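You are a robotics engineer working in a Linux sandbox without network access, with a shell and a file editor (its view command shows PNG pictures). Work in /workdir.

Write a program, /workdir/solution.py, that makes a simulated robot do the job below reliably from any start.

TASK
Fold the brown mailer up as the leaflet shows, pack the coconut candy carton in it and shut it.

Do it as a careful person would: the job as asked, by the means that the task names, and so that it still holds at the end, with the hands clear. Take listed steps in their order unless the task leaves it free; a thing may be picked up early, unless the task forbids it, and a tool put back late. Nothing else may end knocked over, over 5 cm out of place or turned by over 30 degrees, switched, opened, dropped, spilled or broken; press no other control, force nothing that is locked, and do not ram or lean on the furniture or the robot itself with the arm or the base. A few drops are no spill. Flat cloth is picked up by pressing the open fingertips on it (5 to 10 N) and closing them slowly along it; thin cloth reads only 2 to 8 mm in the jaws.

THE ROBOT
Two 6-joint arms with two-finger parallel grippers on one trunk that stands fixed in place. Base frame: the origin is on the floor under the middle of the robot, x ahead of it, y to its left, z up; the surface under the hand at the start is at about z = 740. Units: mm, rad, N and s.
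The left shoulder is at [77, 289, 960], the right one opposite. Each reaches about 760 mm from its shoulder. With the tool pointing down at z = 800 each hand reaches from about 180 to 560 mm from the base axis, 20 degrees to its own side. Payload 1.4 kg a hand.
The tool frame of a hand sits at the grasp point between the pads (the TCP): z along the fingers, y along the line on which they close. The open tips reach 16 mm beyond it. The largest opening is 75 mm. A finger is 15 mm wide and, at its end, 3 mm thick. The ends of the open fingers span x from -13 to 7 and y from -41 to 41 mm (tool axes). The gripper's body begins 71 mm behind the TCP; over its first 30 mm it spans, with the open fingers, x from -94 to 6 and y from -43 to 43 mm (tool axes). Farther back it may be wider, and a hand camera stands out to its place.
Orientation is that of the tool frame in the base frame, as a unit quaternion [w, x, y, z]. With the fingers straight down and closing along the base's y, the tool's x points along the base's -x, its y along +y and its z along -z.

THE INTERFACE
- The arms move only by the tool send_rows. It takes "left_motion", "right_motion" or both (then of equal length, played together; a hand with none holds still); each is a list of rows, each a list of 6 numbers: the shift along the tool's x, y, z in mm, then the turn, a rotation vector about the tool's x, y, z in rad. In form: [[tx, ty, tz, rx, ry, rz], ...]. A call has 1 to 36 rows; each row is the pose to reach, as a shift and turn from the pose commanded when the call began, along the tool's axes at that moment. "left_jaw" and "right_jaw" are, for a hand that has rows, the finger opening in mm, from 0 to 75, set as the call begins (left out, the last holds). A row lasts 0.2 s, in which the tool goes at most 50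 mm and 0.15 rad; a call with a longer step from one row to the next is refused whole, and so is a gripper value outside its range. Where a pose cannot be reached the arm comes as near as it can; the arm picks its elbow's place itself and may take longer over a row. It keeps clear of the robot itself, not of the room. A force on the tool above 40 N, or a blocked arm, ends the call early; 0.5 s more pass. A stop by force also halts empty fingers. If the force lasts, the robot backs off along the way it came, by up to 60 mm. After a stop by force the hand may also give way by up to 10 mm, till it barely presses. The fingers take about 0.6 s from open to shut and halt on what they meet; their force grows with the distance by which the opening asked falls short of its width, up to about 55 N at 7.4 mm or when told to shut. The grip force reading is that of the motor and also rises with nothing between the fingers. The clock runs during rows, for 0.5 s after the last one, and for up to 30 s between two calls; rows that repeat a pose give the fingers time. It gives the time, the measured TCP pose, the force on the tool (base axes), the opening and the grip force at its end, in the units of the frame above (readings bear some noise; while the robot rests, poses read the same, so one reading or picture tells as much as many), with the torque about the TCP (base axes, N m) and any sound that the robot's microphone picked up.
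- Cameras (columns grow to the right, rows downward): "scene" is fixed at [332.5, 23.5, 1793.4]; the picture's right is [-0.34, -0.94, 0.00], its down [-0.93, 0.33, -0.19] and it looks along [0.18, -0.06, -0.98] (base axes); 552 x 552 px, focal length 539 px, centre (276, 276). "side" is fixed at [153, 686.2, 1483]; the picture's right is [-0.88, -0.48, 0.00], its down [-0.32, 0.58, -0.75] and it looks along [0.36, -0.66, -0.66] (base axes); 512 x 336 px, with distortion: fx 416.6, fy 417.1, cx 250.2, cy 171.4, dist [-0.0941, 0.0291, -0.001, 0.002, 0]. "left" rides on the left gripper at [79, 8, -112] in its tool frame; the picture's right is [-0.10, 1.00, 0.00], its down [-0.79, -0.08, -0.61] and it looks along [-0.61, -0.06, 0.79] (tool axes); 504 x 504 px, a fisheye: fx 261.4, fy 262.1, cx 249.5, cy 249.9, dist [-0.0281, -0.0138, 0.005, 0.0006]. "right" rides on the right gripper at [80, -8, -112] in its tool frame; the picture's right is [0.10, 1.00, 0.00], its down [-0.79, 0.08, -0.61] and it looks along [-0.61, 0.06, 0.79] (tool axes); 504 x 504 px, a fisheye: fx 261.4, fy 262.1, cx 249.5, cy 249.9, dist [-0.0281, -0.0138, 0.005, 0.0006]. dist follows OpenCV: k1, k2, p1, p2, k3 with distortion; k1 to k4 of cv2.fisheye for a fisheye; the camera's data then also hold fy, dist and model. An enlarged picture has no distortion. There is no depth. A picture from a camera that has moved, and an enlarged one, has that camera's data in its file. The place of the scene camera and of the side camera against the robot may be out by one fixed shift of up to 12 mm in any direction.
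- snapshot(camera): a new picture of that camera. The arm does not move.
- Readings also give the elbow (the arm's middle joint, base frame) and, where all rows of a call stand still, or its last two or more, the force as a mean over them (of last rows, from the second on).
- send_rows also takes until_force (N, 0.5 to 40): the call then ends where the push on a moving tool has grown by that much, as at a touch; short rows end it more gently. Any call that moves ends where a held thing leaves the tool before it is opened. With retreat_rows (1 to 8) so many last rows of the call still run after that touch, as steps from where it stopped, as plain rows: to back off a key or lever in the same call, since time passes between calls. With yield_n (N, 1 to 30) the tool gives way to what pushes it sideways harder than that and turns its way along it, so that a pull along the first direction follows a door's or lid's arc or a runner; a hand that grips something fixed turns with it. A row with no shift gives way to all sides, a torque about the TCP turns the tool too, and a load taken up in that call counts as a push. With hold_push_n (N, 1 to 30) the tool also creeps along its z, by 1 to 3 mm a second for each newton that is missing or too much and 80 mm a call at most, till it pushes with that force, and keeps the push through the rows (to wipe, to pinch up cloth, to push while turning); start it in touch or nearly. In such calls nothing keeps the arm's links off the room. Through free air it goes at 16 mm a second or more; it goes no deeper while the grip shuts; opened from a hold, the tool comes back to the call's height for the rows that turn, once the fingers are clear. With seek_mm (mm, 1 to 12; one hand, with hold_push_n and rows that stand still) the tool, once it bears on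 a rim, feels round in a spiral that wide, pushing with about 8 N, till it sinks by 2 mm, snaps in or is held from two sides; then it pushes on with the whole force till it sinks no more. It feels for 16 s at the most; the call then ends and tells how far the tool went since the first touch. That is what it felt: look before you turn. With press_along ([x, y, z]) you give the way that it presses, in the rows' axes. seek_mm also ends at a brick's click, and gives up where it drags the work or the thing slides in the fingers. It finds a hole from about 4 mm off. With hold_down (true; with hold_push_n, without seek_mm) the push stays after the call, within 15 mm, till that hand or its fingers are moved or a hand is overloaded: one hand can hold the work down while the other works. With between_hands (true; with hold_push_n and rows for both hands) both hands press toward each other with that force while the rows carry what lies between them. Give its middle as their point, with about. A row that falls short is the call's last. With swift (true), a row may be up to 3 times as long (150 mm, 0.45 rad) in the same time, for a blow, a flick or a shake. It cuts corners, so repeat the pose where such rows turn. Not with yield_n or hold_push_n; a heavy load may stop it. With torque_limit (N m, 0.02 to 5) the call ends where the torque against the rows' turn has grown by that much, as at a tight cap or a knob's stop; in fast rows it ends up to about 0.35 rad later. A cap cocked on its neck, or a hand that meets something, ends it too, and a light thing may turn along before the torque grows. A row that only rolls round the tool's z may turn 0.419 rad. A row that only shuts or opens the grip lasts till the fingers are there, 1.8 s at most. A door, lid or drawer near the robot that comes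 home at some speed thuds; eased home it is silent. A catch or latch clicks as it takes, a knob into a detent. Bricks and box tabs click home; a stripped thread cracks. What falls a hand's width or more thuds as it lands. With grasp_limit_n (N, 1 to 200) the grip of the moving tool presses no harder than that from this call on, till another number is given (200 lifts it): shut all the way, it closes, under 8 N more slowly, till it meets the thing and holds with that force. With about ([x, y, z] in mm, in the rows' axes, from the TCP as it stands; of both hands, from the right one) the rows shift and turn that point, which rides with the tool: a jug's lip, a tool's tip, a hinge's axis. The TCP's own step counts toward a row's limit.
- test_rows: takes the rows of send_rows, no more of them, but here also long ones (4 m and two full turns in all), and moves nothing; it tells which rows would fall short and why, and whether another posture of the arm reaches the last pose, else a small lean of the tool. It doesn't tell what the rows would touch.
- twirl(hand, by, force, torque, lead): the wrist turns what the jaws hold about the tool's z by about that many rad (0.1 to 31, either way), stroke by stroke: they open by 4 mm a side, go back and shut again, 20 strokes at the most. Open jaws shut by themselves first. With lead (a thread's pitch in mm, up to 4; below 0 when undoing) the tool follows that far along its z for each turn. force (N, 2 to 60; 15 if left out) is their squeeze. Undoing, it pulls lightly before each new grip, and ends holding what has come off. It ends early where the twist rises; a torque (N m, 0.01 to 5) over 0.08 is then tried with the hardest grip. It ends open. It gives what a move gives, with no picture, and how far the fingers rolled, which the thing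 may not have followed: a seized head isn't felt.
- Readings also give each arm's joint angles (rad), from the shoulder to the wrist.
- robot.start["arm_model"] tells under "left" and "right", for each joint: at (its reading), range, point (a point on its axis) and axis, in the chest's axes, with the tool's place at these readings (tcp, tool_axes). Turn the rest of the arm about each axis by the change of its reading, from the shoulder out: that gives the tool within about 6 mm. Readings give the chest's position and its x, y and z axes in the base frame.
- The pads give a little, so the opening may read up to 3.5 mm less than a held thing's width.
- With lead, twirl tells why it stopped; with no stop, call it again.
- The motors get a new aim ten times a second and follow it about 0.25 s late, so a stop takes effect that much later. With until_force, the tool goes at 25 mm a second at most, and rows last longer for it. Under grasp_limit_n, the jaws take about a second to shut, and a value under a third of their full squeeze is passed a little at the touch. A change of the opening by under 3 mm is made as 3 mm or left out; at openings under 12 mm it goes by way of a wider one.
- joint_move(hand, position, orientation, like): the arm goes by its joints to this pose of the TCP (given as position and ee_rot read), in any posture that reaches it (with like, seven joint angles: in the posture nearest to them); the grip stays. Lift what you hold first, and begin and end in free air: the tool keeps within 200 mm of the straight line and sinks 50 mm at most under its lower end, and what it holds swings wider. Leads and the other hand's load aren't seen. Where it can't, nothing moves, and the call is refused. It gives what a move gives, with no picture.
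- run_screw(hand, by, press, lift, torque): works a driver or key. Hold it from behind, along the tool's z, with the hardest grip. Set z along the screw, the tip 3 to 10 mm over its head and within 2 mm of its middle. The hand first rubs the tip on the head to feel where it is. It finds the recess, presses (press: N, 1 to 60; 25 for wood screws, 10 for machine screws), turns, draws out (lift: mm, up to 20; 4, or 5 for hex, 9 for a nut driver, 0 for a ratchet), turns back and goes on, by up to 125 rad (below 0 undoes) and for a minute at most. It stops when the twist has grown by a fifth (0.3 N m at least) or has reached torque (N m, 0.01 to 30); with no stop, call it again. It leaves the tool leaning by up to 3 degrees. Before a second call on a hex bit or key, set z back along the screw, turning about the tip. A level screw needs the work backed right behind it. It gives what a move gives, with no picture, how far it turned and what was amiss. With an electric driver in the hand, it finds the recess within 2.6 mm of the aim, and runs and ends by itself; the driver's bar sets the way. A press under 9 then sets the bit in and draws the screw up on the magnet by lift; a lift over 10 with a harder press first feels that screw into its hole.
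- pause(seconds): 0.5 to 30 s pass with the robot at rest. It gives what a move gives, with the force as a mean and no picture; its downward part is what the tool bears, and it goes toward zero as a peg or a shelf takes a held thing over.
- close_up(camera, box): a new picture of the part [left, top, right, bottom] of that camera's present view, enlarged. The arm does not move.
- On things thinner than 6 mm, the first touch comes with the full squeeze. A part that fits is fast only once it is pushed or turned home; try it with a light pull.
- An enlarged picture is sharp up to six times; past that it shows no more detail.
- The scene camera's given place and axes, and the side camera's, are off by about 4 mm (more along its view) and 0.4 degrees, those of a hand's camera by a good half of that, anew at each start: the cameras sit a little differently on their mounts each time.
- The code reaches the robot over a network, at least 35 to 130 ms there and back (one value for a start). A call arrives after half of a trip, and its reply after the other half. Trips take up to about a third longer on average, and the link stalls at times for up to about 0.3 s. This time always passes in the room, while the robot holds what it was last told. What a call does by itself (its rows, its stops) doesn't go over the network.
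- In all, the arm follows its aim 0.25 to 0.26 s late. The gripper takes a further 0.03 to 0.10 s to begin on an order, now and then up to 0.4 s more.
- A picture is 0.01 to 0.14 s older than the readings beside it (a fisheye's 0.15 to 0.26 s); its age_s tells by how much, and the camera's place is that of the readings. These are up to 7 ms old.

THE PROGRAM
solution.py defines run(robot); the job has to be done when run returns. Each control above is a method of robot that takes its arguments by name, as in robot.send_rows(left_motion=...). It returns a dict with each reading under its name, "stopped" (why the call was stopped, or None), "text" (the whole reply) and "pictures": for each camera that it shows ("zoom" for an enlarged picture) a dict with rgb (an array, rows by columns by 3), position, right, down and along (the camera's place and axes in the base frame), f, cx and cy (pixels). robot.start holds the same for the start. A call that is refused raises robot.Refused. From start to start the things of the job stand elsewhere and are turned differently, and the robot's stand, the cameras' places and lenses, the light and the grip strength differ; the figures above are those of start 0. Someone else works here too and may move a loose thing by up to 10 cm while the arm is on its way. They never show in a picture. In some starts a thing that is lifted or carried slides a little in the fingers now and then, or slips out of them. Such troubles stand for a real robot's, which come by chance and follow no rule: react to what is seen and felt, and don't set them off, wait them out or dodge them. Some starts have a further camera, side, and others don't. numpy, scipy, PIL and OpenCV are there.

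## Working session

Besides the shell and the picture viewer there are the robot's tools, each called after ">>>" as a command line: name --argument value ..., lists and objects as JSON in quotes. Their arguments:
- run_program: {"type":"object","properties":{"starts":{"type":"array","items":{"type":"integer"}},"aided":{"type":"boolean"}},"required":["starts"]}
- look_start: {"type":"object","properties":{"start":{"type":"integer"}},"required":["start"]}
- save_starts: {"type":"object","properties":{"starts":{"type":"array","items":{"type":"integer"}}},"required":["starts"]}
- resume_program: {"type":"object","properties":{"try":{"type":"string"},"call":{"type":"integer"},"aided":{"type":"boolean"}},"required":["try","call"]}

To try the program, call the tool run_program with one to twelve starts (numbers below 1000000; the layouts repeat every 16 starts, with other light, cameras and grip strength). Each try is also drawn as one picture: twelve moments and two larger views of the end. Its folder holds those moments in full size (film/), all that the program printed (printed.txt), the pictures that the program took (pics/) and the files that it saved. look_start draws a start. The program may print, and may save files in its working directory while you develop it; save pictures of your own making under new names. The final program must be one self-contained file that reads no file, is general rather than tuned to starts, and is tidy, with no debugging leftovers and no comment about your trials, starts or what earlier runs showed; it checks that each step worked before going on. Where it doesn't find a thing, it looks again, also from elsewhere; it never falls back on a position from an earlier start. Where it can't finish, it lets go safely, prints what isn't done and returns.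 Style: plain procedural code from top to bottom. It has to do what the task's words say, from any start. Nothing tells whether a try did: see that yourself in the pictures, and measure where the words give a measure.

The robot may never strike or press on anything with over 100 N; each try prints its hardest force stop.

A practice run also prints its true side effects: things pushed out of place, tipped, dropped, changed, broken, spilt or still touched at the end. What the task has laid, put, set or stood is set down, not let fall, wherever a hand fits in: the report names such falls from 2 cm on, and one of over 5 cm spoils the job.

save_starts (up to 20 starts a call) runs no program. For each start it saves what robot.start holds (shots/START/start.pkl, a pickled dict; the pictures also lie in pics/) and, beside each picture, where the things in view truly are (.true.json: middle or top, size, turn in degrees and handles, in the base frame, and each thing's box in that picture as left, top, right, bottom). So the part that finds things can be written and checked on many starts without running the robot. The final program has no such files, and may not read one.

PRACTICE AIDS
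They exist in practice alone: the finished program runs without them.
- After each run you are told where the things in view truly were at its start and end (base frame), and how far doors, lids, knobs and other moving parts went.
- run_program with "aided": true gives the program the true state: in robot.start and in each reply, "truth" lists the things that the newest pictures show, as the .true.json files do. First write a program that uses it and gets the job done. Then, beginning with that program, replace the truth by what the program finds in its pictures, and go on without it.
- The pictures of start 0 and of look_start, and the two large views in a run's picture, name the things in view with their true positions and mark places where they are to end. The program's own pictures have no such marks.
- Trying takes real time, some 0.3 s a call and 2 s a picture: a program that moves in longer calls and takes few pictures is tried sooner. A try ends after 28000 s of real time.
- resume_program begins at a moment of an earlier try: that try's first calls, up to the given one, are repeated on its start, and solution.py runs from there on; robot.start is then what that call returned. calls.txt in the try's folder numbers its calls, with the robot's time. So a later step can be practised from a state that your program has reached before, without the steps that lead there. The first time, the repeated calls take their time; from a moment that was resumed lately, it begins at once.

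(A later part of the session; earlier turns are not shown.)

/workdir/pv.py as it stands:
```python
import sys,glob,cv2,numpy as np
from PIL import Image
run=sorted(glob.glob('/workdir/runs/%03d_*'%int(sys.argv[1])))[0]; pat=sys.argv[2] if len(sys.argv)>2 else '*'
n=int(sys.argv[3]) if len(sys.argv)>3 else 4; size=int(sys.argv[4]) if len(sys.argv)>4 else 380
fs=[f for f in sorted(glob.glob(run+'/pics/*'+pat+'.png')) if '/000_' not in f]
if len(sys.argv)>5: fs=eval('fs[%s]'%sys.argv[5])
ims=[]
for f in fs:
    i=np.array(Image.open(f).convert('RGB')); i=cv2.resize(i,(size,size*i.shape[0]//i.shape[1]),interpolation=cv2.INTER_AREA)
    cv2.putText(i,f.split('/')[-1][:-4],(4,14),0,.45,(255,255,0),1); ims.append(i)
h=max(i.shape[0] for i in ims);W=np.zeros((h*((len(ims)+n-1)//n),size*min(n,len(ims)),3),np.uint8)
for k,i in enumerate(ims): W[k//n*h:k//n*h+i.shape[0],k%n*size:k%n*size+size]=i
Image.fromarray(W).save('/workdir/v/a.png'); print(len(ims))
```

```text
truly, parts that move: brown mailer left front ear turns from 90 (shut) to 0 (open) degrees: -0 at the start, -18.1 to 158.8 on the way, 89.5 at the end; brown mailer front wall turns from 90 (shut) to 0 (open) degrees: 0 at the start, 0 to 142.9 on the way, 89.3 at the end; brown mailer left outer wall turns from 90 (shut) to 0 (open) degrees: -0 at the start, -0 to 90.5 on the way, 89.5 at the end; brown mailer left wall top turns from 90 (shut) to 0 (open) degrees: 0 at the start, 0 to 98.3 on the way, 93.8 at the end; brown mailer left inner wall turns from 90 (shut) to 0 (open) degrees: 0 at the start, 0 to 100.8 on the way, 85.5 at the end; brown mailer right front ear turns from 90 (shut) to 0 (open) degrees: -0 at the start, -18.1 to 157.4 on the way, 89.5 at the end; brown mailer left back ear turns from 90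 (shut) to 0 (open) degrees: 0 at the start, -20 to 150.7 on the way, 89.5 at the end; brown mailer back wall turns from 90 (shut) to 0 (open) degrees: -0 at the start, -0.3 to 143.5 on the way, 90.8 at the end
shut_lid: a move ended early: stopped in row 2 (left hand): the force on the tool passed its limit at 68 N (the readings are from after the stop); the commanded pose is now the measured one
done: the mailer is folded, packed and shut

start 305: the program ran to its end; ended at 1019 s after 683 calls; force stops 0; side effects: none; picture: runs/068_start305/film.png
truly, at the start (base frame, mm): brown mailer middle [432.0, 208.0, 741.0], turned -57.0 degrees; coconut candy carton middle [576.0, -78.0, 756.0], turned 2.0 degrees; brown mailer inside top [435.0, 210.0, 743.0], turned -57.0 degrees; brown mailer left front ear middle [296.0, 258.0, 741.0], turned to -0.0 degrees (shut 90.0, open 0.0); brown mailer left outer wall middle [366.0, 311.0, 741.0], turned to -0.0 degrees (shut 90.0, open 0.0); brown mailer left wall top middle [348.0, 338.0, 741.0], turned to 0.0 degrees (shut 90.0, open 0.0); brown mailer left inner wall middle [331.0, 365.0, 741.0], turned to 0.0 degrees (shut 90.0, open 0.0); brown mailer front wall middle [358.0, 160.0, 741.0], turned to 0.0 degrees (shut 90.0, open 0.0); brown mailer left back ear middle [442.0, 352.0, 741.0], turned to 0.0 degrees (shut 90.0, open 0.0); brown mailer back wall middle [506.0, 256.0, 741.0], turned to -0.0 degrees (shut 90.0, open 0.0); brown mailer right front ear middle [422.0, 63.0, 741.0], turned to -0.0 degrees (shut 90.0, open 0.0); brown mailer left lid wing middle [524.0, 390.0, 741.0], turned to 0.0 degrees (shut 90.0, open 0.0); brown mailer right outer wall middle [498.0, 105.0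, 741.0], turned to -0.0 degrees (shut 90.0, open 0.0); brown mailer lid middle [579.0, 302.0, 741.0], turned to -0.0 degrees (shut 90.0, open 0.0); brown mailer right wall top middle [516.0, 78.0, 741.0], turned to 0.0 degrees (shut 90.0, open 0.0); brown mailer right back ear middle [568.0, 157.0, 741.0], turned to 0.0 degrees (shut 90.0, open 0.0)
truly, at the end (base frame, mm): brown mailer middle [440.0, -30.0, 741.0], turned -89.0 degrees; coconut candy carton middle [442.0, -35.0, 759.0], turned 90.0 degrees; brown mailer inside top [444.0, -30.0, 743.0], turned -89.0 degrees; brown mailer right wall top middle [442.0, -120.0, 800.0], turned to 89.5 degrees (shut 90.0, open 0.0); brown mailer right front ear middle [409.0, -121.0, 770.0], turned to 89.5 degrees (shut 90.0, open 0.0); brown mailer right outer wall middle [442.0, -124.0, 771.0], turned to 89.5 degrees (shut 90.0, open 0.0); brown mailer right inner wall middle [442.0, -117.0, 771.0], turned to 89.8 degrees (shut 90.0, open 0.0); brown mailer right lid wing middle [442.0, -109.0, 776.0], turned to 99.3 degrees (shut 90.0, open 0.0); cross pin middle [611.0, -354.0, 754.0], turned -90.0 degrees; cross pin middle [611.0, -318.0, 754.0], turned -90.0 degrees; brown mailer right back ear middle [475.0, -120.0, 769.0], turned to 89.5 degrees (shut 90.0, open 0.0); cross pin middle [611.0, -282.0, 754.0], turned -90.0 degrees; cross pin middle [611.0, -246.0, 754.0], turned -90.0 degrees; pin rest middle [610.0, -300.0, 749.0], turned -90.0 degrees; brown mailer left wall top middle [438.0, 60.0, 799.0], turned to 93.7 degrees (shut 90.0, open 0.0); brown mailer left front ear middle [405.0, 59.0, 770.0], turned to 89.5 degrees (shut 90.0, open 0.0)
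truly, parts that move: brown mailer left front ear turns from 90 (shut) to 0 (open) degrees: -0 at the start, -21.1 to 155.2 on the way, 89.5 at the end; brown mailer left outer wall turns from 90 (shut) to 0 (open) degrees: -0 at the start, -0 to 90.5 on the way, 89.5 at the end; brown mailer left wall top turns from 90 (shut) to 0 (open) degrees: 0 at the start, -0.1 to 98.6 on the way, 93.7 at the end; brown mailer left inner wall turns from 90 (shut) to 0 (open) degrees: 0 at the start, 0 to 99.1 on the way, 85.6 at the end; brown mailer front wall turns from 90 (shut) to 0 (open) degrees: 0 at the start, 0 to 144 on the way, 89.3 at the end; brown mailer left back ear turns from 90 (shut) to 0 (open) degrees: 0 at the start, -22.4 to 148.6 on the way, 89.5 at the end; brown mailer back wall turns from 90 (shut) to 0 (open) degrees: -0 at the start, -0.3 to 144.4 on the way, 90.8 at the end; brown mailer right front ear turns from 90 (shut) to 0 (open) degrees: -0 at the start, -21.1 to 157.7 on the way, 89.5 at the end
done: the mailer is folded, packed and shut

start 308: the program ran to its end; ended at 943 s after 668 calls; force stops 0; side effects: none; picture: runs/068_start308/film.png
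truly, at the start (base frame, mm): brown mailer middle [486.0, 28.0, 741.0], turned 13.0 degrees; coconut candy carton middle [567.0, -205.0, 756.0], turned -117.0 degrees; brown mailer inside top [485.0, 32.0, 743.0], turned 13.0 degrees; brown mailer left lid wing middle [344.0, 175.0, 741.0], turned to 0.0 degrees (shut 90.0, open 0.0); brown mailer left back ear middle [353.0, 85.0, 741.0], turned to 0.0 degrees (shut 90.0, open 0.0); brown mailer lid middle [445.0, 198.0, 741.0], turned to -0.0 degrees (shut 90.0, open 0.0); brown mailer left wall top middle [335.0, -8.0, 741.0], turned to 0.0 degrees (shut 90.0, open 0.0); brown mailer left outer wall middle [367.0, -1.0, 741.0], turned to -0.0 degrees (shut 90.0, open 0.0); brown mailer left inner wall middle [304.0, -16.0, 741.0], turned to 0.0 degrees (shut 90.0, open 0.0); brown mailer back wall middle [465.0, 114.0, 741.0], turned to -0.0 degrees (shut 90.0, open 0.0); brown mailer tuck flap middle [426.0, 278.0, 741.0], turned to -0.0 degrees (shut 90.0, open 0.0); brown mailer left front ear middle [393.0, -83.0, 741.0], turned to -0.0 degrees (shut 90.0, open 0.0); brown mailer right lid wing middle [545.0, 223.0, 741.0], turned to 0.0 degrees (shut 90.0, open 0.0); brown mailer right back ear middle [579.0, 139.0, 741.0], turned to 0.0 degrees (shut 90.0, open 0.0); brown mailer front wall middle [506.0, -57.0, 741.0], turned to 0.0 degrees (shut 90.0, open 0.0); cross pin middle [561.0, -404.0, 754.0], turned -90.0 degrees
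truly, at the end (base frame, mm): brown mailer middle [441.0, -40.0, 741.0], turned -87.0 degrees; coconut candy carton middle [442.0, -42.0, 759.0], turned -89.0 degrees; cross pin middle [561.0, -404.0, 754.0], turned -90.0 degrees; cross pin middle [561.0, -368.0, 754.0], turned -90.0 degrees; cross pin middle [561.0, -332.0, 754.0], turned -90.0 degrees; cross pin middle [561.0, -296.0, 754.0], turned -90.0 degrees; brown mailer right front ear middle [412.0, -132.0, 769.0], turned to 89.5 degrees (shut 90.0, open 0.0); brown mailer right wall top middle [445.0, -130.0, 799.0], turned to 93.6 degrees (shut 90.0, open 0.0); pin rest middle [560.0, -350.0, 749.0], turned -90.0 degrees; brown mailer right outer wall middle [445.0, -133.0, 771.0], turned to 89.5 degrees (shut 90.0, open 0.0); brown mailer right inner wall middle [445.0, -126.0, 771.0], turned to 85.6 degrees (shut 90.0, open 0.0); brown mailer right lid wing middle [445.0, -122.0, 776.0], turned to 90.1 degrees (shut 90.0, open 0.0); brown mailer right back ear middle [478.0, -128.0, 769.0], turned to 89.5 degrees (shut 90.0, open 0.0); brown mailer left wall top middle [436.0, 50.0, 799.0], turned to 92.4 degrees (shut 90.0, open 0.0); brown mailer front wall middle [381.0, -43.0, 770.0], turned to 89.4 degrees (shut 90.0, open 0.0); brown mailer left front ear middle [403.0, 48.0, 769.0], turned to 89.5 degrees (shut 90.0, open 0.0)
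truly, parts that move: brown mailer left lid wing turns from 90 (shut) to 0 (open) degrees: 0 at the start, -0.1 to 172 on the way, 99.6 at the end; brown mailer left back ear turns from 90 (shut) to 0 (open) degrees: 0 at the start, -17.9 to 152.9 on the way, 89.5 at the end; brown mailer lid turns from 90 (shut) to 0 (open) degrees: -0 at the start, -35.9 to 91.5 on the way, 91.5 at the end; brown mailer left wall top turns from 90 (shut) to 0 (open) degrees: 0 at the start, 0 to 98.7 on the way, 92.4 at the end; brown mailer left outer wall turns from 90 (shut) to 0 (open) degrees: -0 at the start, -0 to 90.5 on the way, 89.5 at the end; brown mailer left inner wall turns from 90 (shut) to 0 (open) degrees: 0 at the start, 0 to 105 on the way, 86.9 at the end; brown mailer back wall turns from 90 (shut) to 0 (open) degrees: -0 at the start, -0.4 to 142.8 on the way, 90.8 at the end; brown mailer tuck flap turns from 90 (shut) to 0 (open) degrees: -0 at the start, -0.3 to 117.1 on the way, 88 at the end
done: the mailer is folded, packed and shut

start 310: the program ran to its end; ended at 1040 s after 719 calls; force stops 0; side effects: none; picture: runs/068_start310/film.png
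truly, at the start (base frame, mm): brown mailer middle [319.0, 108.0, 741.0], turned -55.0 degrees; coconut candy carton middle [356.0, -225.0, 756.0], turned -119.0 degrees; brown mailer inside top [323.0, 110.0, 743.0], turned -55.0 degrees; brown mailer right front ear middle [314.0, -37.0, 741.0], turned to -0.0 degrees (shut 90.0, open 0.0); brown mailer right inner wall middle [425.0, -46.0, 741.0], turned to 0.0 degrees (shut 90.0, open 0.0); brown mailer right wall top middle [407.0, -19.0, 741.0], turned to 0.0 degrees (shut 90.0, open 0.0); brown mailer left outer wall middle [250.0, 209.0, 741.0], turned to -0.0 degrees (shut 90.0, open 0.0); brown mailer right outer wall middle [389.0, 7.0, 741.0], turned to -0.0 degrees (shut 90.0, open 0.0); brown mailer back wall middle [392.0, 158.0, 741.0], turned to -0.0 degrees (shut 90.0, open 0.0); brown mailer front wall middle [247.0, 58.0, 741.0], turned to 0.0 degrees (shut 90.0, open 0.0); brown mailer left back ear middle [325.0, 253.0, 741.0], turned to 0.0 degrees (shut 90.0, open 0.0); brown mailer left wall top middle [231.0, 235.0, 741.0], turned to 0.0 degrees (shut 90.0, open 0.0); brown mailer left front ear middle [182.0, 154.0, 741.0], turned to -0.0 degrees (shut 90.0, open 0.0); brown mailer left inner wall middle [213.0, 262.0, 741.0], turned to 0.0 degrees (shut 90.0, open 0.0); brown mailer lid middle [463.0, 207.0, 741.0], turned to -0.0 degrees (shut 90.0, open 0.0); cross pin middle [511.0, -346.0, 754.0], turned -90.0 degrees
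truly, at the end (base frame, mm): brown mailer middle [430.0, -31.0, 741.0], turned -89.0 degrees; coconut candy carton middle [427.0, -31.0, 759.0], turned -89.0 degrees; brown mailer inside top [434.0, -31.0, 743.0], turned -89.0 degrees; cross pin middle [511.0, -382.0, 754.0], turned -90.0 degrees; cross pin middle [511.0, -418.0, 754.0], turned -90.0 degrees; cross pin middle [511.0, -346.0, 754.0], turned -90.0 degrees; cross pin middle [511.0, -454.0, 754.0], turned -90.0 degrees; pin rest middle [510.0, -400.0, 749.0], turned -90.0 degrees; brown mailer right wall top middle [432.0, -121.0, 799.0], turned to 93.8 degrees (shut 90.0, open 0.0); brown mailer right front ear middle [399.0, -122.0, 769.0], turned to 89.5 degrees (shut 90.0, open 0.0); brown mailer right outer wall middle [432.0, -125.0, 771.0], turned to 89.5 degrees (shut 90.0, open 0.0); brown mailer right inner wall middle [432.0, -117.0, 771.0], turned to 85.5 degrees (shut 90.0, open 0.0); brown mailer right lid wing middle [432.0, -110.0, 776.0], turned to 98.9 degrees (shut 90.0, open 0.0); press spindle middle [615.0, -445.0, 788.0], turned 0.0 degrees; brown mailer right back ear middle [465.0, -120.0, 769.0], turned to 89.5 degrees (shut 90.0, open 0.0); wooden plunger middle [620.0, -355.0, 775.0], turned 0.0 degrees
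truly, parts that move: brown mailer right front ear turns from 90 (shut) to 0 (open) degrees: -0 at the start, -25.9 to 162.5 on the way, 89.5 at the end; brown mailer right inner wall turns from 90 (shut) to 0 (open) degrees: 0 at the start, 0 to 97.7 on the way, 85.5 at the end; brown mailer right wall top turns from 90 (shut) to 0 (open) degrees: 0 at the start, -0.1 to 98.7 on the way, 93.8 at the end; brown mailer left outer wall turns from 90 (shut) to 0 (open) degrees: -0 at the start, -0 to 90.5 on the way, 89.5 at the end; brown mailer right outer wall turns from 90 (shut) to 0 (open) degrees: -0 at the start, -0 to 90.6 on the way, 89.5 at the end; brown mailer back wall turns from 90 (shut) to 0 (open) degrees: -0 at the start, -0.3 to 143.9 on the way, 90.8 at the end; brown mailer front wall turns from 90 (shut) to 0 (open) degrees: 0 at the start, 0 to 145.7 on the way, 89.4 at the end; brown mailer left back ear turns from 90 (shut) to 0 (open) degrees: 0 at the start, -20.9 to 141.8 on the way, 89.5 at the end
pack_carton: the carton slipped out of the fingers
done: the mailer is folded, packed and shut

start 311: the program ran to its end; ended at 1013 s after 673 calls; force stops 0; side effects: none; picture: runs/068_start311/film.png
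truly, at the start (base frame, mm): brown mailer middle [473.0, 204.0, 741.0], turned -88.0 degrees; coconut candy carton middle [409.0, -76.0, 756.0], turned -88.0 degrees; brown mailer inside top [477.0, 204.0, 743.0], turned -88.0 degrees; brown mailer front wall middle [386.0, 200.0, 741.0], turned to 0.0 degrees (shut 90.0, open 0.0); brown mailer left front ear middle [382.0, 316.0, 741.0], turned to -0.0 degrees (shut 90.0, open 0.0); brown mailer right front ear middle [392.0, 84.0, 741.0], turned to -0.0 degrees (shut 90.0, open 0.0); brown mailer left outer wall middle [468.0, 326.0, 741.0], turned to -0.0 degrees (shut 90.0, open 0.0); brown mailer left wall top middle [467.0, 359.0, 741.0], turned to 0.0 degrees (shut 90.0, open 0.0); brown mailer left inner wall middle [466.0, 390.0, 741.0], turned to 0.0 degrees (shut 90.0, open 0.0); brown mailer right outer wall middle [478.0, 82.0, 741.0], turned to -0.0 degrees (shut 90.0, open 0.0); cross pin middle [611.0, -354.0, 754.0], turned -90.0 degrees; cross pin middle [611.0, -318.0, 754.0], turned -90.0 degrees; brown mailer back wall middle [562.0, 208.0, 741.0], turned to -0.0 degrees (shut 90.0, open 0.0); brown mailer right wall top middle [480.0, 49.0, 741.0], turned to 0.0 degrees (shut 90.0, open 0.0); brown mailer left back ear middle [555.0, 323.0, 741.0], turned to 0.0 degrees (shut 90.0, open 0.0); cross pin middle [611.0, -282.0, 754.0], turned -90.0 degrees
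truly, at the end (base frame, mm): brown mailer middle [432.0, -33.0, 741.0], turned -89.0 degrees; coconut candy carton middle [434.0, -37.0, 759.0], turned -90.0 degrees; brown mailer inside top [436.0, -33.0, 743.0], turned -89.0 degrees; brown mailer right wall top middle [432.0, -123.0, 799.0], turned to 93.7 degrees (shut 90.0, open 0.0); brown mailer right front ear middle [399.0, -123.0, 769.0], turned to 89.5 degrees (shut 90.0, open 0.0); brown mailer right outer wall middle [433.0, -126.0, 771.0], turned to 89.5 degrees (shut 90.0, open 0.0); brown mailer right inner wall middle [432.0, -119.0, 771.0], turned to 85.6 degrees (shut 90.0, open 0.0); brown mailer right lid wing middle [433.0, -111.0, 776.0], turned to 99.7 degrees (shut 90.0, open 0.0); brown mailer right back ear middle [465.0, -123.0, 769.0], turned to 89.5 degrees (shut 90.0, open 0.0); cross pin middle [611.0, -354.0, 754.0], turned -90.0 degrees; cross pin middle [611.0, -318.0, 754.0], turned -90.0 degrees; cross pin middle [611.0, -282.0, 754.0], turned -90.0 degrees; brown mailer left wall top middle [431.0, 57.0, 799.0], turned to 93.7 degrees (shut 90.0, open 0.0); brown mailer left front ear middle [398.0, 57.0, 769.0], turned to 89.5 degrees (shut 90.0, open 0.0); brown mailer left outer wall middle [431.0, 61.0, 771.0], turned to 89.5 degrees (shut 90.0, open 0.0); cross pin middle [611.0, -246.0, 754.0], turned -90.0 degrees
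truly, parts that move: brown mailer front wall turns from 90 (shut) to 0 (open) degrees: 0 at the start, -0.1 to 145.1 on the way, 89.4 at the end; brown mailer left front ear turns from 90 (shut) to 0 (open) degrees: -0 at the start, -24.1 to 158.3 on the way, 89.5 at the end; brown mailer right front ear turns from 90 (shut) to 0 (open) degrees: -0 at the start, -24.1 to 164.5 on the way, 89.5 at the end; brown mailer left outer wall turns from 90 (shut) to 0 (open) degrees: -0 at the start, -0.7 to 90.5 on the way, 89.5 at the end; brown mailer left wall top turns from 90 (shut) to 0 (open) degrees: 0 at the start, 0 to 98.4 on the way, 93.7 at the end; brown mailer left inner wall turns from 90 (shut) to 0 (open) degrees: 0 at the start, 0 to 98.6 on the way, 85.6 at the end; brown mailer right outer wall turns from 90 (shut) to 0 (open) degrees: -0 at the start, -0 to 90.5 on the way, 89.5 at the end; brown mailer back wall turns from 90 (shut) to 0 (open) degrees: -0 at the start, -0.4 to 144.3 on the way, 90.8 at the end
done: the mailer is folded, packed and shut

start 312: the program ran to its end; ended at 1024 s after 678 calls; force stops 0; side effects: none; picture: runs/068_start312/film.png
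truly, at the start (base frame, mm): brown mailer middle [402.0, 228.0, 741.0], turned -104.0 degrees; coconut candy carton middle [464.0, -8.0, 756.0], turned -40.0 degrees; brown mailer inside top [406.0, 227.0, 743.0], turned -104.0 degrees; brown mailer left front ear middle [347.0, 362.0, 741.0], turned to -0.0 degrees (shut 90.0, open 0.0); brown mailer front wall middle [317.0, 250.0, 741.0], turned to 0.0 degrees (shut 90.0, open 0.0); brown mailer left outer wall middle [433.0, 347.0, 741.0], turned to -0.0 degrees (shut 90.0, open 0.0); brown mailer left wall top middle [441.0, 378.0, 741.0], turned to 0.0 degrees (shut 90.0, open 0.0); brown mailer left inner wall middle [449.0, 409.0, 741.0], turned to 0.0 degrees (shut 90.0, open 0.0); cross pin middle [561.0, -304.0, 754.0], turned -90.0 degrees; cross pin middle [561.0, -268.0, 754.0], turned -90.0 degrees; brown mailer right front ear middle [289.0, 137.0, 741.0], turned to -0.0 degrees (shut 90.0, open 0.0); brown mailer left back ear middle [515.0, 319.0, 741.0], turned to 0.0 degrees (shut 90.0, open 0.0); brown mailer back wall middle [487.0, 206.0, 741.0], turned to -0.0 degrees (shut 90.0, open 0.0); cross pin middle [561.0, -232.0, 754.0], turned -90.0 degrees; pin rest middle [560.0, -250.0, 749.0], turned -90.0 degrees; brown mailer right outer wall middle [371.0, 109.0, 741.0], turned to -0.0 degrees (shut 90.0, open 0.0)
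truly, at the end (base frame, mm): brown mailer middle [435.0, -45.0, 741.0], turned -87.0 degrees; coconut candy carton middle [434.0, -49.0, 759.0], turned -88.0 degrees; brown mailer inside top [439.0, -45.0, 743.0], turned -87.0 degrees; brown mailer right wall top middle [439.0, -135.0, 799.0], turned to 94.2 degrees (shut 90.0, open 0.0); cross pin middle [561.0, -304.0, 754.0], turned -90.0 degrees; brown mailer right outer wall middle [440.0, -139.0, 771.0], turned to 89.5 degrees (shut 90.0, open 0.0); brown mailer right inner wall middle [439.0, -132.0, 770.0], turned to 85.1 degrees (shut 90.0, open 0.0); cross pin middle [561.0, -268.0, 754.0], turned -90.0 degrees; brown mailer right lid wing middle [439.0, -124.0, 776.0], turned to 98.9 degrees (shut 90.0, open 0.0); cross pin middle [561.0, -232.0, 754.0], turned -90.0 degrees; brown mailer right back ear middle [472.0, -134.0, 769.0], turned to 89.5 degrees (shut 90.0, open 0.0); pin rest middle [560.0, -250.0, 749.0], turned -90.0 degrees; cross pin middle [561.0, -196.0, 754.0], turned -90.0 degrees; brown mailer left wall top middle [430.0, 45.0, 800.0], turned to 89.7 degrees (shut 90.0, open 0.0); brown mailer front wall middle [376.0, -48.0, 770.0], turned to 89.4 degrees (shut 90.0, open 0.0); brown mailer tuck flap middle [379.0, -48.0, 769.0], turned to 88.0 degrees (shut 90.0, open 0.0)
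truly, parts that move: brown mailer left front ear turns from 90 (shut) to 0 (open) degrees: -0 at the start, -24.3 to 158.9 on the way, 89.5 at the end; brown mailer front wall turns from 90 (shut) to 0 (open) degrees: 0 at the start, 0 to 145.1 on the way, 89.4 at the end; brown mailer left outer wall turns from 90 (shut) to 0 (open) degrees: -0 at the start, -0 to 90.5 on the way, 89.5 at the end; brown mailer left wall top turns from 90 (shut) to 0 (open) degrees: 0 at the start, 0 to 98.9 on the way, 89.7 at the end; brown mailer left inner wall turns from 90 (shut) to 0 (open) degrees: 0 at the start, 0 to 99.3 on the way, 89.6 at the end; brown mailer right front ear turns from 90 (shut) to 0 (open) degrees: -0 at the start, -24.3 to 165.2 on the way, 89.5 at the end; brown mailer left back ear turns from 90 (shut) to 0 (open) degrees: 0 at the start, -21.1 to 150.6 on the way, 89.5 at the end; brown mailer back wall turns from 90 (shut) to 0 (open) degrees: -0 at the start, -0.4 to 143.9 on the way, 90.8 at the end
done: the mailer is folded, packed and shut

start 314: the program ran to its end; ended at 1101 s after 709 calls; force stops 0; side effects: none; picture: runs/068_start314/film.png
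truly, at the start (base frame, mm): brown mailer middle [442.0, 178.0, 741.0], turned -78.0 degrees; coconut candy carton middle [654.0, -92.0, 756.0], turned 102.0 degrees; brown mailer inside top [446.0, 179.0, 743.0], turned -78.0 degrees; brown mailer front wall middle [356.0, 160.0, 741.0], turned to 0.0 degrees (shut 90.0, open 0.0); brown mailer left front ear middle [334.0, 274.0, 741.0], turned to -0.0 degrees (shut 90.0, open 0.0); brown mailer left outer wall middle [418.0, 298.0, 741.0], turned to -0.0 degrees (shut 90.0, open 0.0); brown mailer left wall top middle [411.0, 329.0, 741.0], turned to 0.0 degrees (shut 90.0, open 0.0); brown mailer right front ear middle [381.0, 47.0, 741.0], turned to -0.0 degrees (shut 90.0, open 0.0); brown mailer left inner wall middle [405.0, 361.0, 741.0], turned to 0.0 degrees (shut 90.0, open 0.0); brown mailer back wall middle [529.0, 196.0, 741.0], turned to -0.0 degrees (shut 90.0, open 0.0); brown mailer left back ear middle [504.0, 309.0, 741.0], turned to 0.0 degrees (shut 90.0, open 0.0); brown mailer right outer wall middle [467.0, 58.0, 741.0], turned to -0.0 degrees (shut 90.0, open 0.0); brown mailer right wall top middle [474.0, 26.0, 741.0], turned to 0.0 degrees (shut 90.0, open 0.0); brown mailer right back ear middle [551.0, 82.0, 741.0], turned to 0.0 degrees (shut 90.0, open 0.0); brown mailer right inner wall middle [480.0, -5.0, 741.0], turned to 0.0 degrees (shut 90.0, open 0.0); brown mailer lid middle [613.0, 213.0, 741.0], turned to -0.0 degrees (shut 90.0, open 0.0)
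truly, at the end (base frame, mm): brown mailer middle [433.0, -48.0, 741.0], turned -87.0 degrees; coconut candy carton middle [429.0, -57.0, 759.0], turned 94.0 degrees; brown mailer right front ear middle [405.0, -139.0, 769.0], turned to 89.5 degrees (shut 90.0, open 0.0); brown mailer right wall top middle [438.0, -138.0, 799.0], turned to 93.3 degrees (shut 90.0, open 0.0); cross pin middle [561.0, -304.0, 754.0], turned -90.0 degrees; brown mailer right outer wall middle [438.0, -141.0, 771.0], turned to 89.5 degrees (shut 90.0, open 0.0); brown mailer right inner wall middle [438.0, -134.0, 771.0], turned to 86.0 degrees (shut 90.0, open 0.0); cross pin middle [561.0, -268.0, 754.0], turned -90.0 degrees; brown mailer right lid wing middle [438.0, -126.0, 776.0], turned to 99.3 degrees (shut 90.0, open 0.0); brown mailer right back ear middle [471.0, -136.0, 769.0], turned to 89.5 degrees (shut 90.0, open 0.0); cross pin middle [561.0, -232.0, 754.0], turned -90.0 degrees; pin rest middle [560.0, -250.0, 749.0], turned -90.0 degrees; cross pin middle [561.0, -196.0, 754.0], turned -90.0 degrees; brown mailer front wall middle [374.0, -51.0, 770.0], turned to 89.4 degrees (shut 90.0, open 0.0); brown mailer tuck flap middle [377.0, -51.0, 769.0], turned to 88.0 degrees (shut 90.0, open 0.0); brown mailer left wall top middle [428.0, 42.0, 799.0], turned to 90.8 degrees (shut 90.0, open 0.0)
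truly, parts that move: brown mailer front wall turns from 90 (shut) to 0 (open) degrees: 0 at the start, 0 to 147.2 on the way, 89.4 at the end; brown mailer left front ear turns from 90 (shut) to 0 (open) degrees: -0 at the start, -28.9 to 160 on the way, 89.5 at the end; brown mailer left outer wall turns from 90 (shut) to 0 (open) degrees: -0 at the start, -0 to 90.5 on the way, 89.5 at the end; brown mailer left wall top turns from 90 (shut) to 0 (open) degrees: 0 at the start, 0 to 99.2 on the way, 90.8 at the end; brown mailer right front ear turns from 90 (shut) to 0 (open) degrees: -0 at the start, -28.9 to 160.7 on the way, 89.5 at the end; brown mailer left inner wall turns from 90 (shut) to 0 (open) degrees: 0 at the start, 0 to 98.3 on the way, 88.5 at the end; brown mailer back wall turns from 90 (shut) to 0 (open) degrees: -0 at the start, -0.3 to 142.8 on the way, 90.9 at the end; brown mailer left back ear turns from 90 (shut) to 0 (open) degrees: 0 at the start, -18.2 to 151.5 on the way, 89.5 at the end
stand_side: the right side wall would not come up
done: the mailer is folded, packed and shut

start 315: the program ran to its end; ended at 965 s after 664 calls; force stops 0; side effects: none; picture: runs/068_start315/film.png
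truly, at the start (base frame, mm): brown mailer middle [443.0, 19.0, 741.0], turned -85.0 degrees; coconut candy carton middle [644.0, -161.0, 756.0], turned 1.0 degrees; brown mailer inside top [447.0, 19.0, 743.0], turned -85.0 degrees; brown mailer left front ear middle [346.0, 126.0, 741.0], turned to -0.0 degrees (shut 90.0, open 0.0); brown mailer left wall top middle [429.0, 173.0, 741.0], turned to 0.0 degrees (shut 90.0, open 0.0); brown mailer left inner wall middle [426.0, 204.0, 741.0], turned to 0.0 degrees (shut 90.0, open 0.0); brown mailer left outer wall middle [432.0, 141.0, 741.0], turned to -0.0 degrees (shut 90.0, open 0.0); brown mailer right front ear middle [367.0, -105.0, 741.0], turned to -0.0 degrees (shut 90.0, open 0.0); brown mailer right inner wall middle [459.0, -167.0, 741.0], turned to 0.0 degrees (shut 90.0, open 0.0); brown mailer right wall top middle [456.0, -136.0, 741.0], turned to 0.0 degrees (shut 90.0, open 0.0); brown mailer right outer wall middle [454.0, -103.0, 741.0], turned to -0.0 degrees (shut 90.0, open 0.0); brown mailer left back ear middle [519.0, 142.0, 741.0], turned to 0.0 degrees (shut 90.0, open 0.0); brown mailer front wall middle [355.0, 11.0, 741.0], turned to -0.0 degrees (shut 90.0, open 0.0); brown mailer right back ear middle [539.0, -89.0, 741.0], turned to 0.0 degrees (shut 90.0, open 0.0); brown mailer back wall middle [530.0, 26.0, 741.0], turned to -0.0 degrees (shut 90.0, open 0.0); brown mailer left lid wing middle [608.0, 137.0, 741.0], turned to 0.0 degrees (shut 90.0, open 0.0)
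truly, at the end (base frame, mm): brown mailer middle [439.0, -38.0, 741.0], turned -90.0 degrees; coconut candy carton middle [440.0, -39.0, 759.0], turned 90.0 degrees; brown mailer inside top [443.0, -38.0, 743.0], turned -90.0 degrees; brown mailer right wall top middle [440.0, -128.0, 799.0], turned to 91.3 degrees (shut 90.0, open 0.0); brown mailer right front ear middle [407.0, -128.0, 770.0], turned to 89.5 degrees (shut 90.0, open 0.0); brown mailer right outer wall middle [440.0, -131.0, 771.0], turned to 89.5 degrees (shut 90.0, open 0.0); brown mailer right inner wall middle [440.0, -124.0, 771.0], turned to 88.0 degrees (shut 90.0, open 0.0); brown mailer right lid wing middle [440.0, -118.0, 776.0], turned to 94.8 degrees (shut 90.0, open 0.0); brown mailer right back ear middle [472.0, -128.0, 769.0], turned to 89.5 degrees (shut 90.0, open 0.0); brown mailer left wall top middle [438.0, 53.0, 799.0], turned to 93.5 degrees (shut 90.0, open 0.0); brown mailer left outer wall middle [438.0, 56.0, 771.0], turned to 89.5 degrees (shut 90.0, open 0.0); brown mailer front wall middle [380.0, -38.0, 770.0], turned to 89.3 degrees (shut 90.0, open 0.0); brown mailer tuck flap middle [383.0, -38.0, 769.0], turned to 88.0 degrees (shut 90.0, open 0.0); brown mailer left inner wall middle [438.0, 49.0, 771.0], turned to 85.8 degrees (shut 90.0, open 0.0); cross pin middle [661.0, -396.0, 754.0], turned -90.0 degrees; cross pin middle [661.0, -432.0, 754.0], turned -90.0 degrees
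truly, parts that move: brown mailer left front ear turns from 90 (shut) to 0 (open) degrees: -0 at the start, -21.9 to 158.6 on the way, 89.5 at the end; brown mailer left wall top turns from 90 (shut) to 0 (open) degrees: 0 at the start, 0 to 99.1 on the way, 93.5 at the end; brown mailer left inner wall turns from 90 (shut) to 0 (open) degrees: 0 at the start, 0 to 100.8 on the way, 85.8 at the end; brown mailer left outer wall turns from 90 (shut) to 0 (open) degrees: -0 at the start, -0.6 to 90.5 on the way, 89.5 at the end; brown mailer right front ear turns from 90 (shut) to 0 (open) degrees: -0 at the start, -21.9 to 158 on the way, 89.5 at the end; brown mailer right inner wall turns from 90 (shut) to 0 (open) degrees: 0 at the start, 0 to 110.6 on the way, 88 at the end; brown mailer right wall top turns from 90 (shut) to 0 (open) degrees: 0 at the start, -0.1 to 97 on the way, 91.3 at the end; brown mailer right outer wall turns from 90 (shut) to 0 (open) degrees: -0 at the start, -0 to 90.4 on the way, 89.5 at the end
done: the mailer is folded, packed and shut
```

```bash
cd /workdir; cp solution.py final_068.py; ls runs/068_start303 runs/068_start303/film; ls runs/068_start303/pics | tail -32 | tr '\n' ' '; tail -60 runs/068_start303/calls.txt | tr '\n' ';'
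python - <<'E'
import glob,cv2,numpy as np
from PIL import Image
ims=[]
for r in sorted(glob.glob('/workdir/runs/068_*')):
    fs=sorted(glob.glob(r+'/pics/*.png')); 
    z=[f for f in fs if 'zoom' in f][-2]; h=[f for f in fs if 'right' in f][-1]
    for f in (z,h):
        i=np.array(Image.open(f).convert('RGB')); H,W=i.shape[:2]
        i=i[H//4:3*H//4,W//4:3*W//4] if 'zoom' in f else i[70:300,135:365]
        i=cv2.resize(i,(330,330),interpolation=cv2.INTER_AREA); cv2.putText(i,r[-3:],(4,16),0,.6,(255,255,0),2); ims.append(i)
Image.fromarray(np.vstack([np.hstack(ims[k:k+4]) for k in range(0,20,4)])).save('/workdir/v/a.png')
E
```

```text
runs/068_start303:
calls.txt
film
film.png
pics
printed.txt
solution.py

runs/068_start303/film:
00_0s.png
01_48s.png
02_81s.png
03_118s.png
04_166s.png
05_258s.png
06_344s.png
07_478s.png
08_591s.png
09_728s.png
10_853s.png
11_1025s.png
706_left.json 706_left.png 707_zoom.json 707_zoom.png 710_right.json 710_right.png 711_zoom.json 711_zoom.png 725_left.json 725_left.png 726_zoom.json 726_zoom.png 730_right.json 730_right.png 731_zoom.json 731_zoom.png 734_left.json 734_left.png 735_zoom.json 735_zoom.png 743_right.json 743_right.png 744_zoom.json 744_zoom.png 767_right.json 767_right.png 768_zoom.json 768_zoom.png 772_left.json 772_left.png 773_zoom.json 773_zoom.png 660 947.8 s send_rows;661 948.5 s send_rows;662 949.3 s send_rows;663 950.1 s send_rows;664 951.9 s send_rows;665 953.0 s send_rows;666 953.8 s send_rows;667 954.5 s send_rows;668 955.5 s send_rows;669 956.7 s send_rows;670 957.7 s pause;671 957.8 s snapshot;672 957.9 s close_up;673 960.6 s send_rows;674 962.4 s send_rows;675 963.4 s pause;676 963.5 s snapshot;677 963.5 s close_up;678 965.0 s send_rows;679 966.1 s pause;680 966.1 s snapshot;681 966.2 s close_up;682 970.1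 s send_rows;683 970.9 s send_rows;684 971.6 s send_rows;685 972.4 s send_rows;686 975.2 s send_rows;687 975.9 s send_rows;688 977.0 s pause;689 977.0 s snapshot;690 977.1 s close_up;691 981.0 s send_rows;692 981.8 s send_rows;693 982.5 s send_rows;694 983.3 s send_rows;695 985.1 s send_rows;696 986.0 s send_rows;697 987.4 s send_rows;698 988.7 s send_rows;699 990.6 s send_rows;700 992.3 s send_rows;701 993.7 s send_rows;702 995.0 s send_rows;703 996.4 s send_rows;704 998.8 s send_rows;705 1001.0 s send_rows;706 1002.7 s send_rows;707 1009.3 s pause;708 1011.1 s send_rows;709 1012.8 s send_rows;710 1013.6 s joint_move;711 1014.7 s pause;712 1014.7 s snapshot;713 1014.8 s close_up;714 1018.7 s send_rows;715 1019.5 s joint_move;716 1020.6 s pause;717 1020.6 s snapshot;718 1020.7 s close_up;719 1025.2 s send_rows;
```

View /workdir/v/a.png

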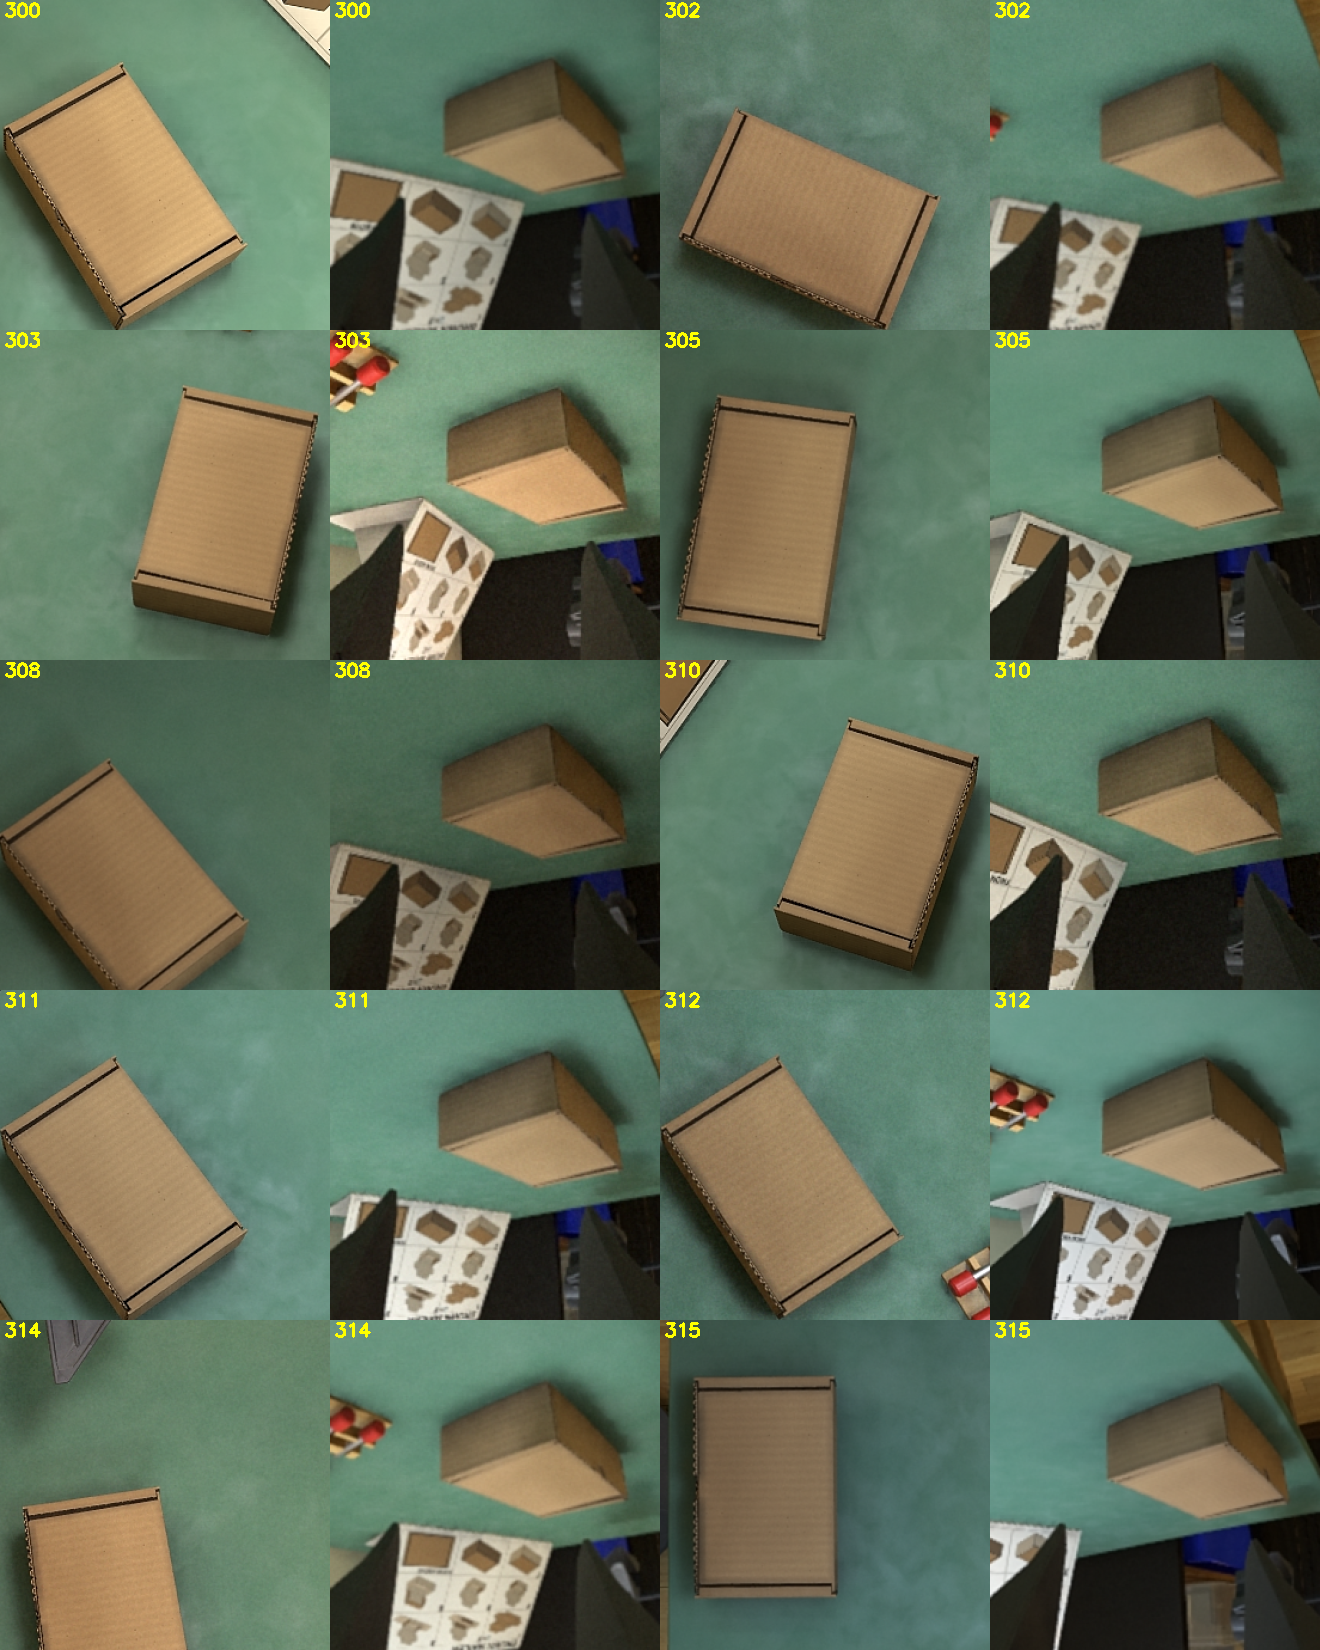

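View /workdir/runs/068_start303/film.png

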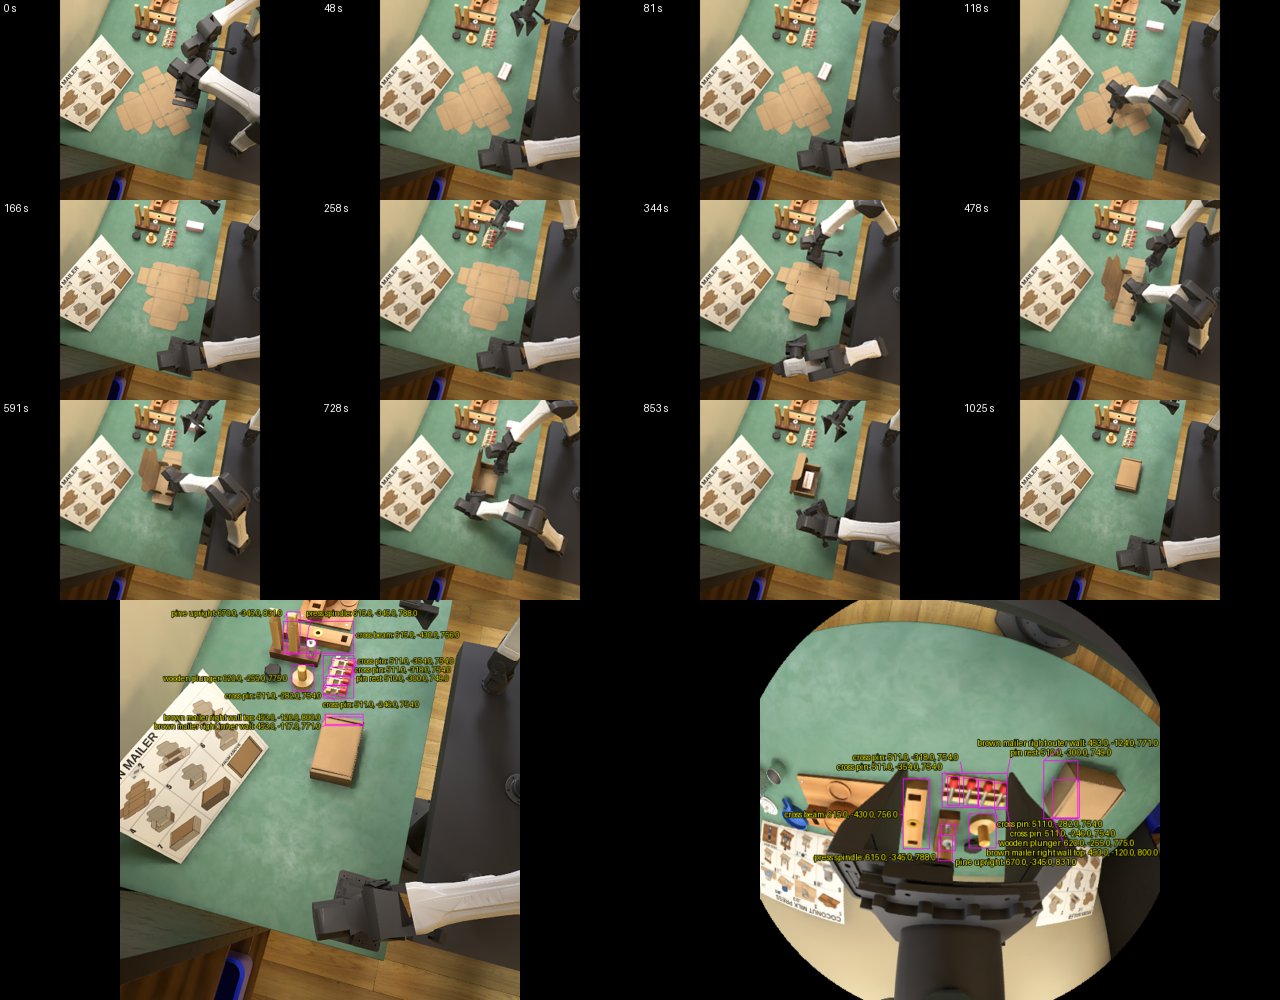

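```bash
cd /workdir; sed -n '630,672p' runs/068_start303/calls.txt | tr '\n' ';'; echo; ls runs/068_start303/pics | grep png | tail -24 | tr '\n' ' '; python pv.py 68 '' 4 330 -18:-6 >/dev/null; python - <<'E'
import glob,cv2,numpy as np
from PIL import Image
fs=sorted(glob.glob('/workdir/runs/068_start303/pics/*.png'))[-18:-6]; ims=[]
for f in fs:
    i=cv2.resize(np.array(Image.open(f).convert('RGB')),(340,340),interpolation=cv2.INTER_AREA); cv2.putText(i,f.split('/')[-1],(4,16),0,.6,(255,255,0),2); ims.append(i)
Image.fromarray(np.vstack([np.hstack(ims[k:k+4]) for k in range(0,12,4)])).save('/workdir/v/a.png')
E
grep -h "passed its limit" runs/0[56]*/log.txt -B1 | cut -c1-170 | grep -v '^--'
```

```text
630 908.3 s pause;631 908.3 s snapshot;632 908.4 s close_up;633 912.3 s send_rows;634 913.2 s send_rows;635 914.0 s send_rows;636 914.8 s send_rows;637 917.0 s send_rows;638 918.0 s send_rows;639 919.2 s send_rows;640 920.5 s send_rows;641 922.7 s send_rows;642 923.9 s send_rows;643 925.4 s send_rows;644 926.1 s send_rows;645 928.7 s send_rows;646 929.5 s joint_move;647 933.3 s send_rows;648 934.1 s joint_move;649 934.9 s joint_move;650 935.6 s joint_move;651 938.2 s send_rows;652 939.3 s pause;653 939.3 s snapshot;654 939.4 s close_up;655 942.5 s send_rows;656 943.5 s pause;657 943.6 s snapshot;658 943.6 s close_up;659 946.6 s send_rows;660 947.8 s send_rows;661 948.5 s send_rows;662 949.3 s send_rows;663 950.1 s send_rows;664 951.9 s send_rows;665 953.0 s send_rows;666 953.8 s send_rows;667 954.5 s send_rows;668 955.5 s send_rows;669 956.7 s send_rows;670 957.7 s pause;671 957.8 s snapshot;672 957.9 s close_up;
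665_left.png 666_zoom.png 670_right.png 671_zoom.png 674_left.png 675_zoom.png 684_right.png 685_zoom.png 706_left.png 707_zoom.png 710_right.png 711_zoom.png 725_left.png 726_zoom.png 730_right.png 731_zoom.png 734_left.png 735_zoom.png 743_right.png 744_zoom.png 767_right.png 768_zoom.png 772_left.png 773_zoom.png lid 63 r 9,5,144.2 F15,-2,31 Ltop=96 Linner=83 back=86 Lwing=50 lid=8 398,7,742 -122
FAILED a move ended early: stopped in row 2 (right hand): the force on the tool passed its limit at 44 N (the readings are from after the stop); the commanded pose is now
carton score 1.14
FAILED a move ended early: stopped in row 4 (right hand): the force on the tool passed its limit at 40 N (the readings are from after the stop); the commanded pose is now

RETRY Stopped a move ended early: stopped in row 10 (right hand): the force on the tool passed its limit at 40 N (the readings are from after the stop); the commanded pos

RETRY Stopped a move ended early: stopped in row 3 (right hand): the force on the tool passed its limit at 40 N (the readings are from after the stop); the commanded pose

RETRY Stopped a move ended early: stopped in row 3 (right hand): the force on the tool passed its limit at 40 N (the readings are from after the stop); the commanded pose

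RETRY Stopped a move ended early: stopped in row 12 (right hand): the force on the tool passed its limit at 40 N (the readings are from after the stop); the commanded pos

RETRY Stopped a move ended early: stopped in row 4 (left hand): the force on the tool passed its limit at 40 N (the readings are from after the stop); the commanded pose 

RETRY Stopped a move ended early: stopped in row 19 (right hand): the force on the tool passed its limit at 40 N (the readings are from after the stop); the commanded pos
look98 0.34 [err 0.6 2.4 0.4 ] l -343,94,209.3 F1,0,-3  336,44,742 -63
RETRY Stopped a move ended early: stopped in row 8 (right hand): the force on the tool passed its limit at 40 N (the readings are from after the stop); the commanded pose
look289 0.36 [err -1.7 -0.8 0.1 back 72/73] r 216,-68,159.1 F0,-5,-0 front=88 back=73 lid=-1 455,6,742 -89
RETRY Stopped a move ended early: stopped in row 1 (right hand): the force on the tool passed its limit at 51 N (the readings are from after the stop); the commanded pose
```

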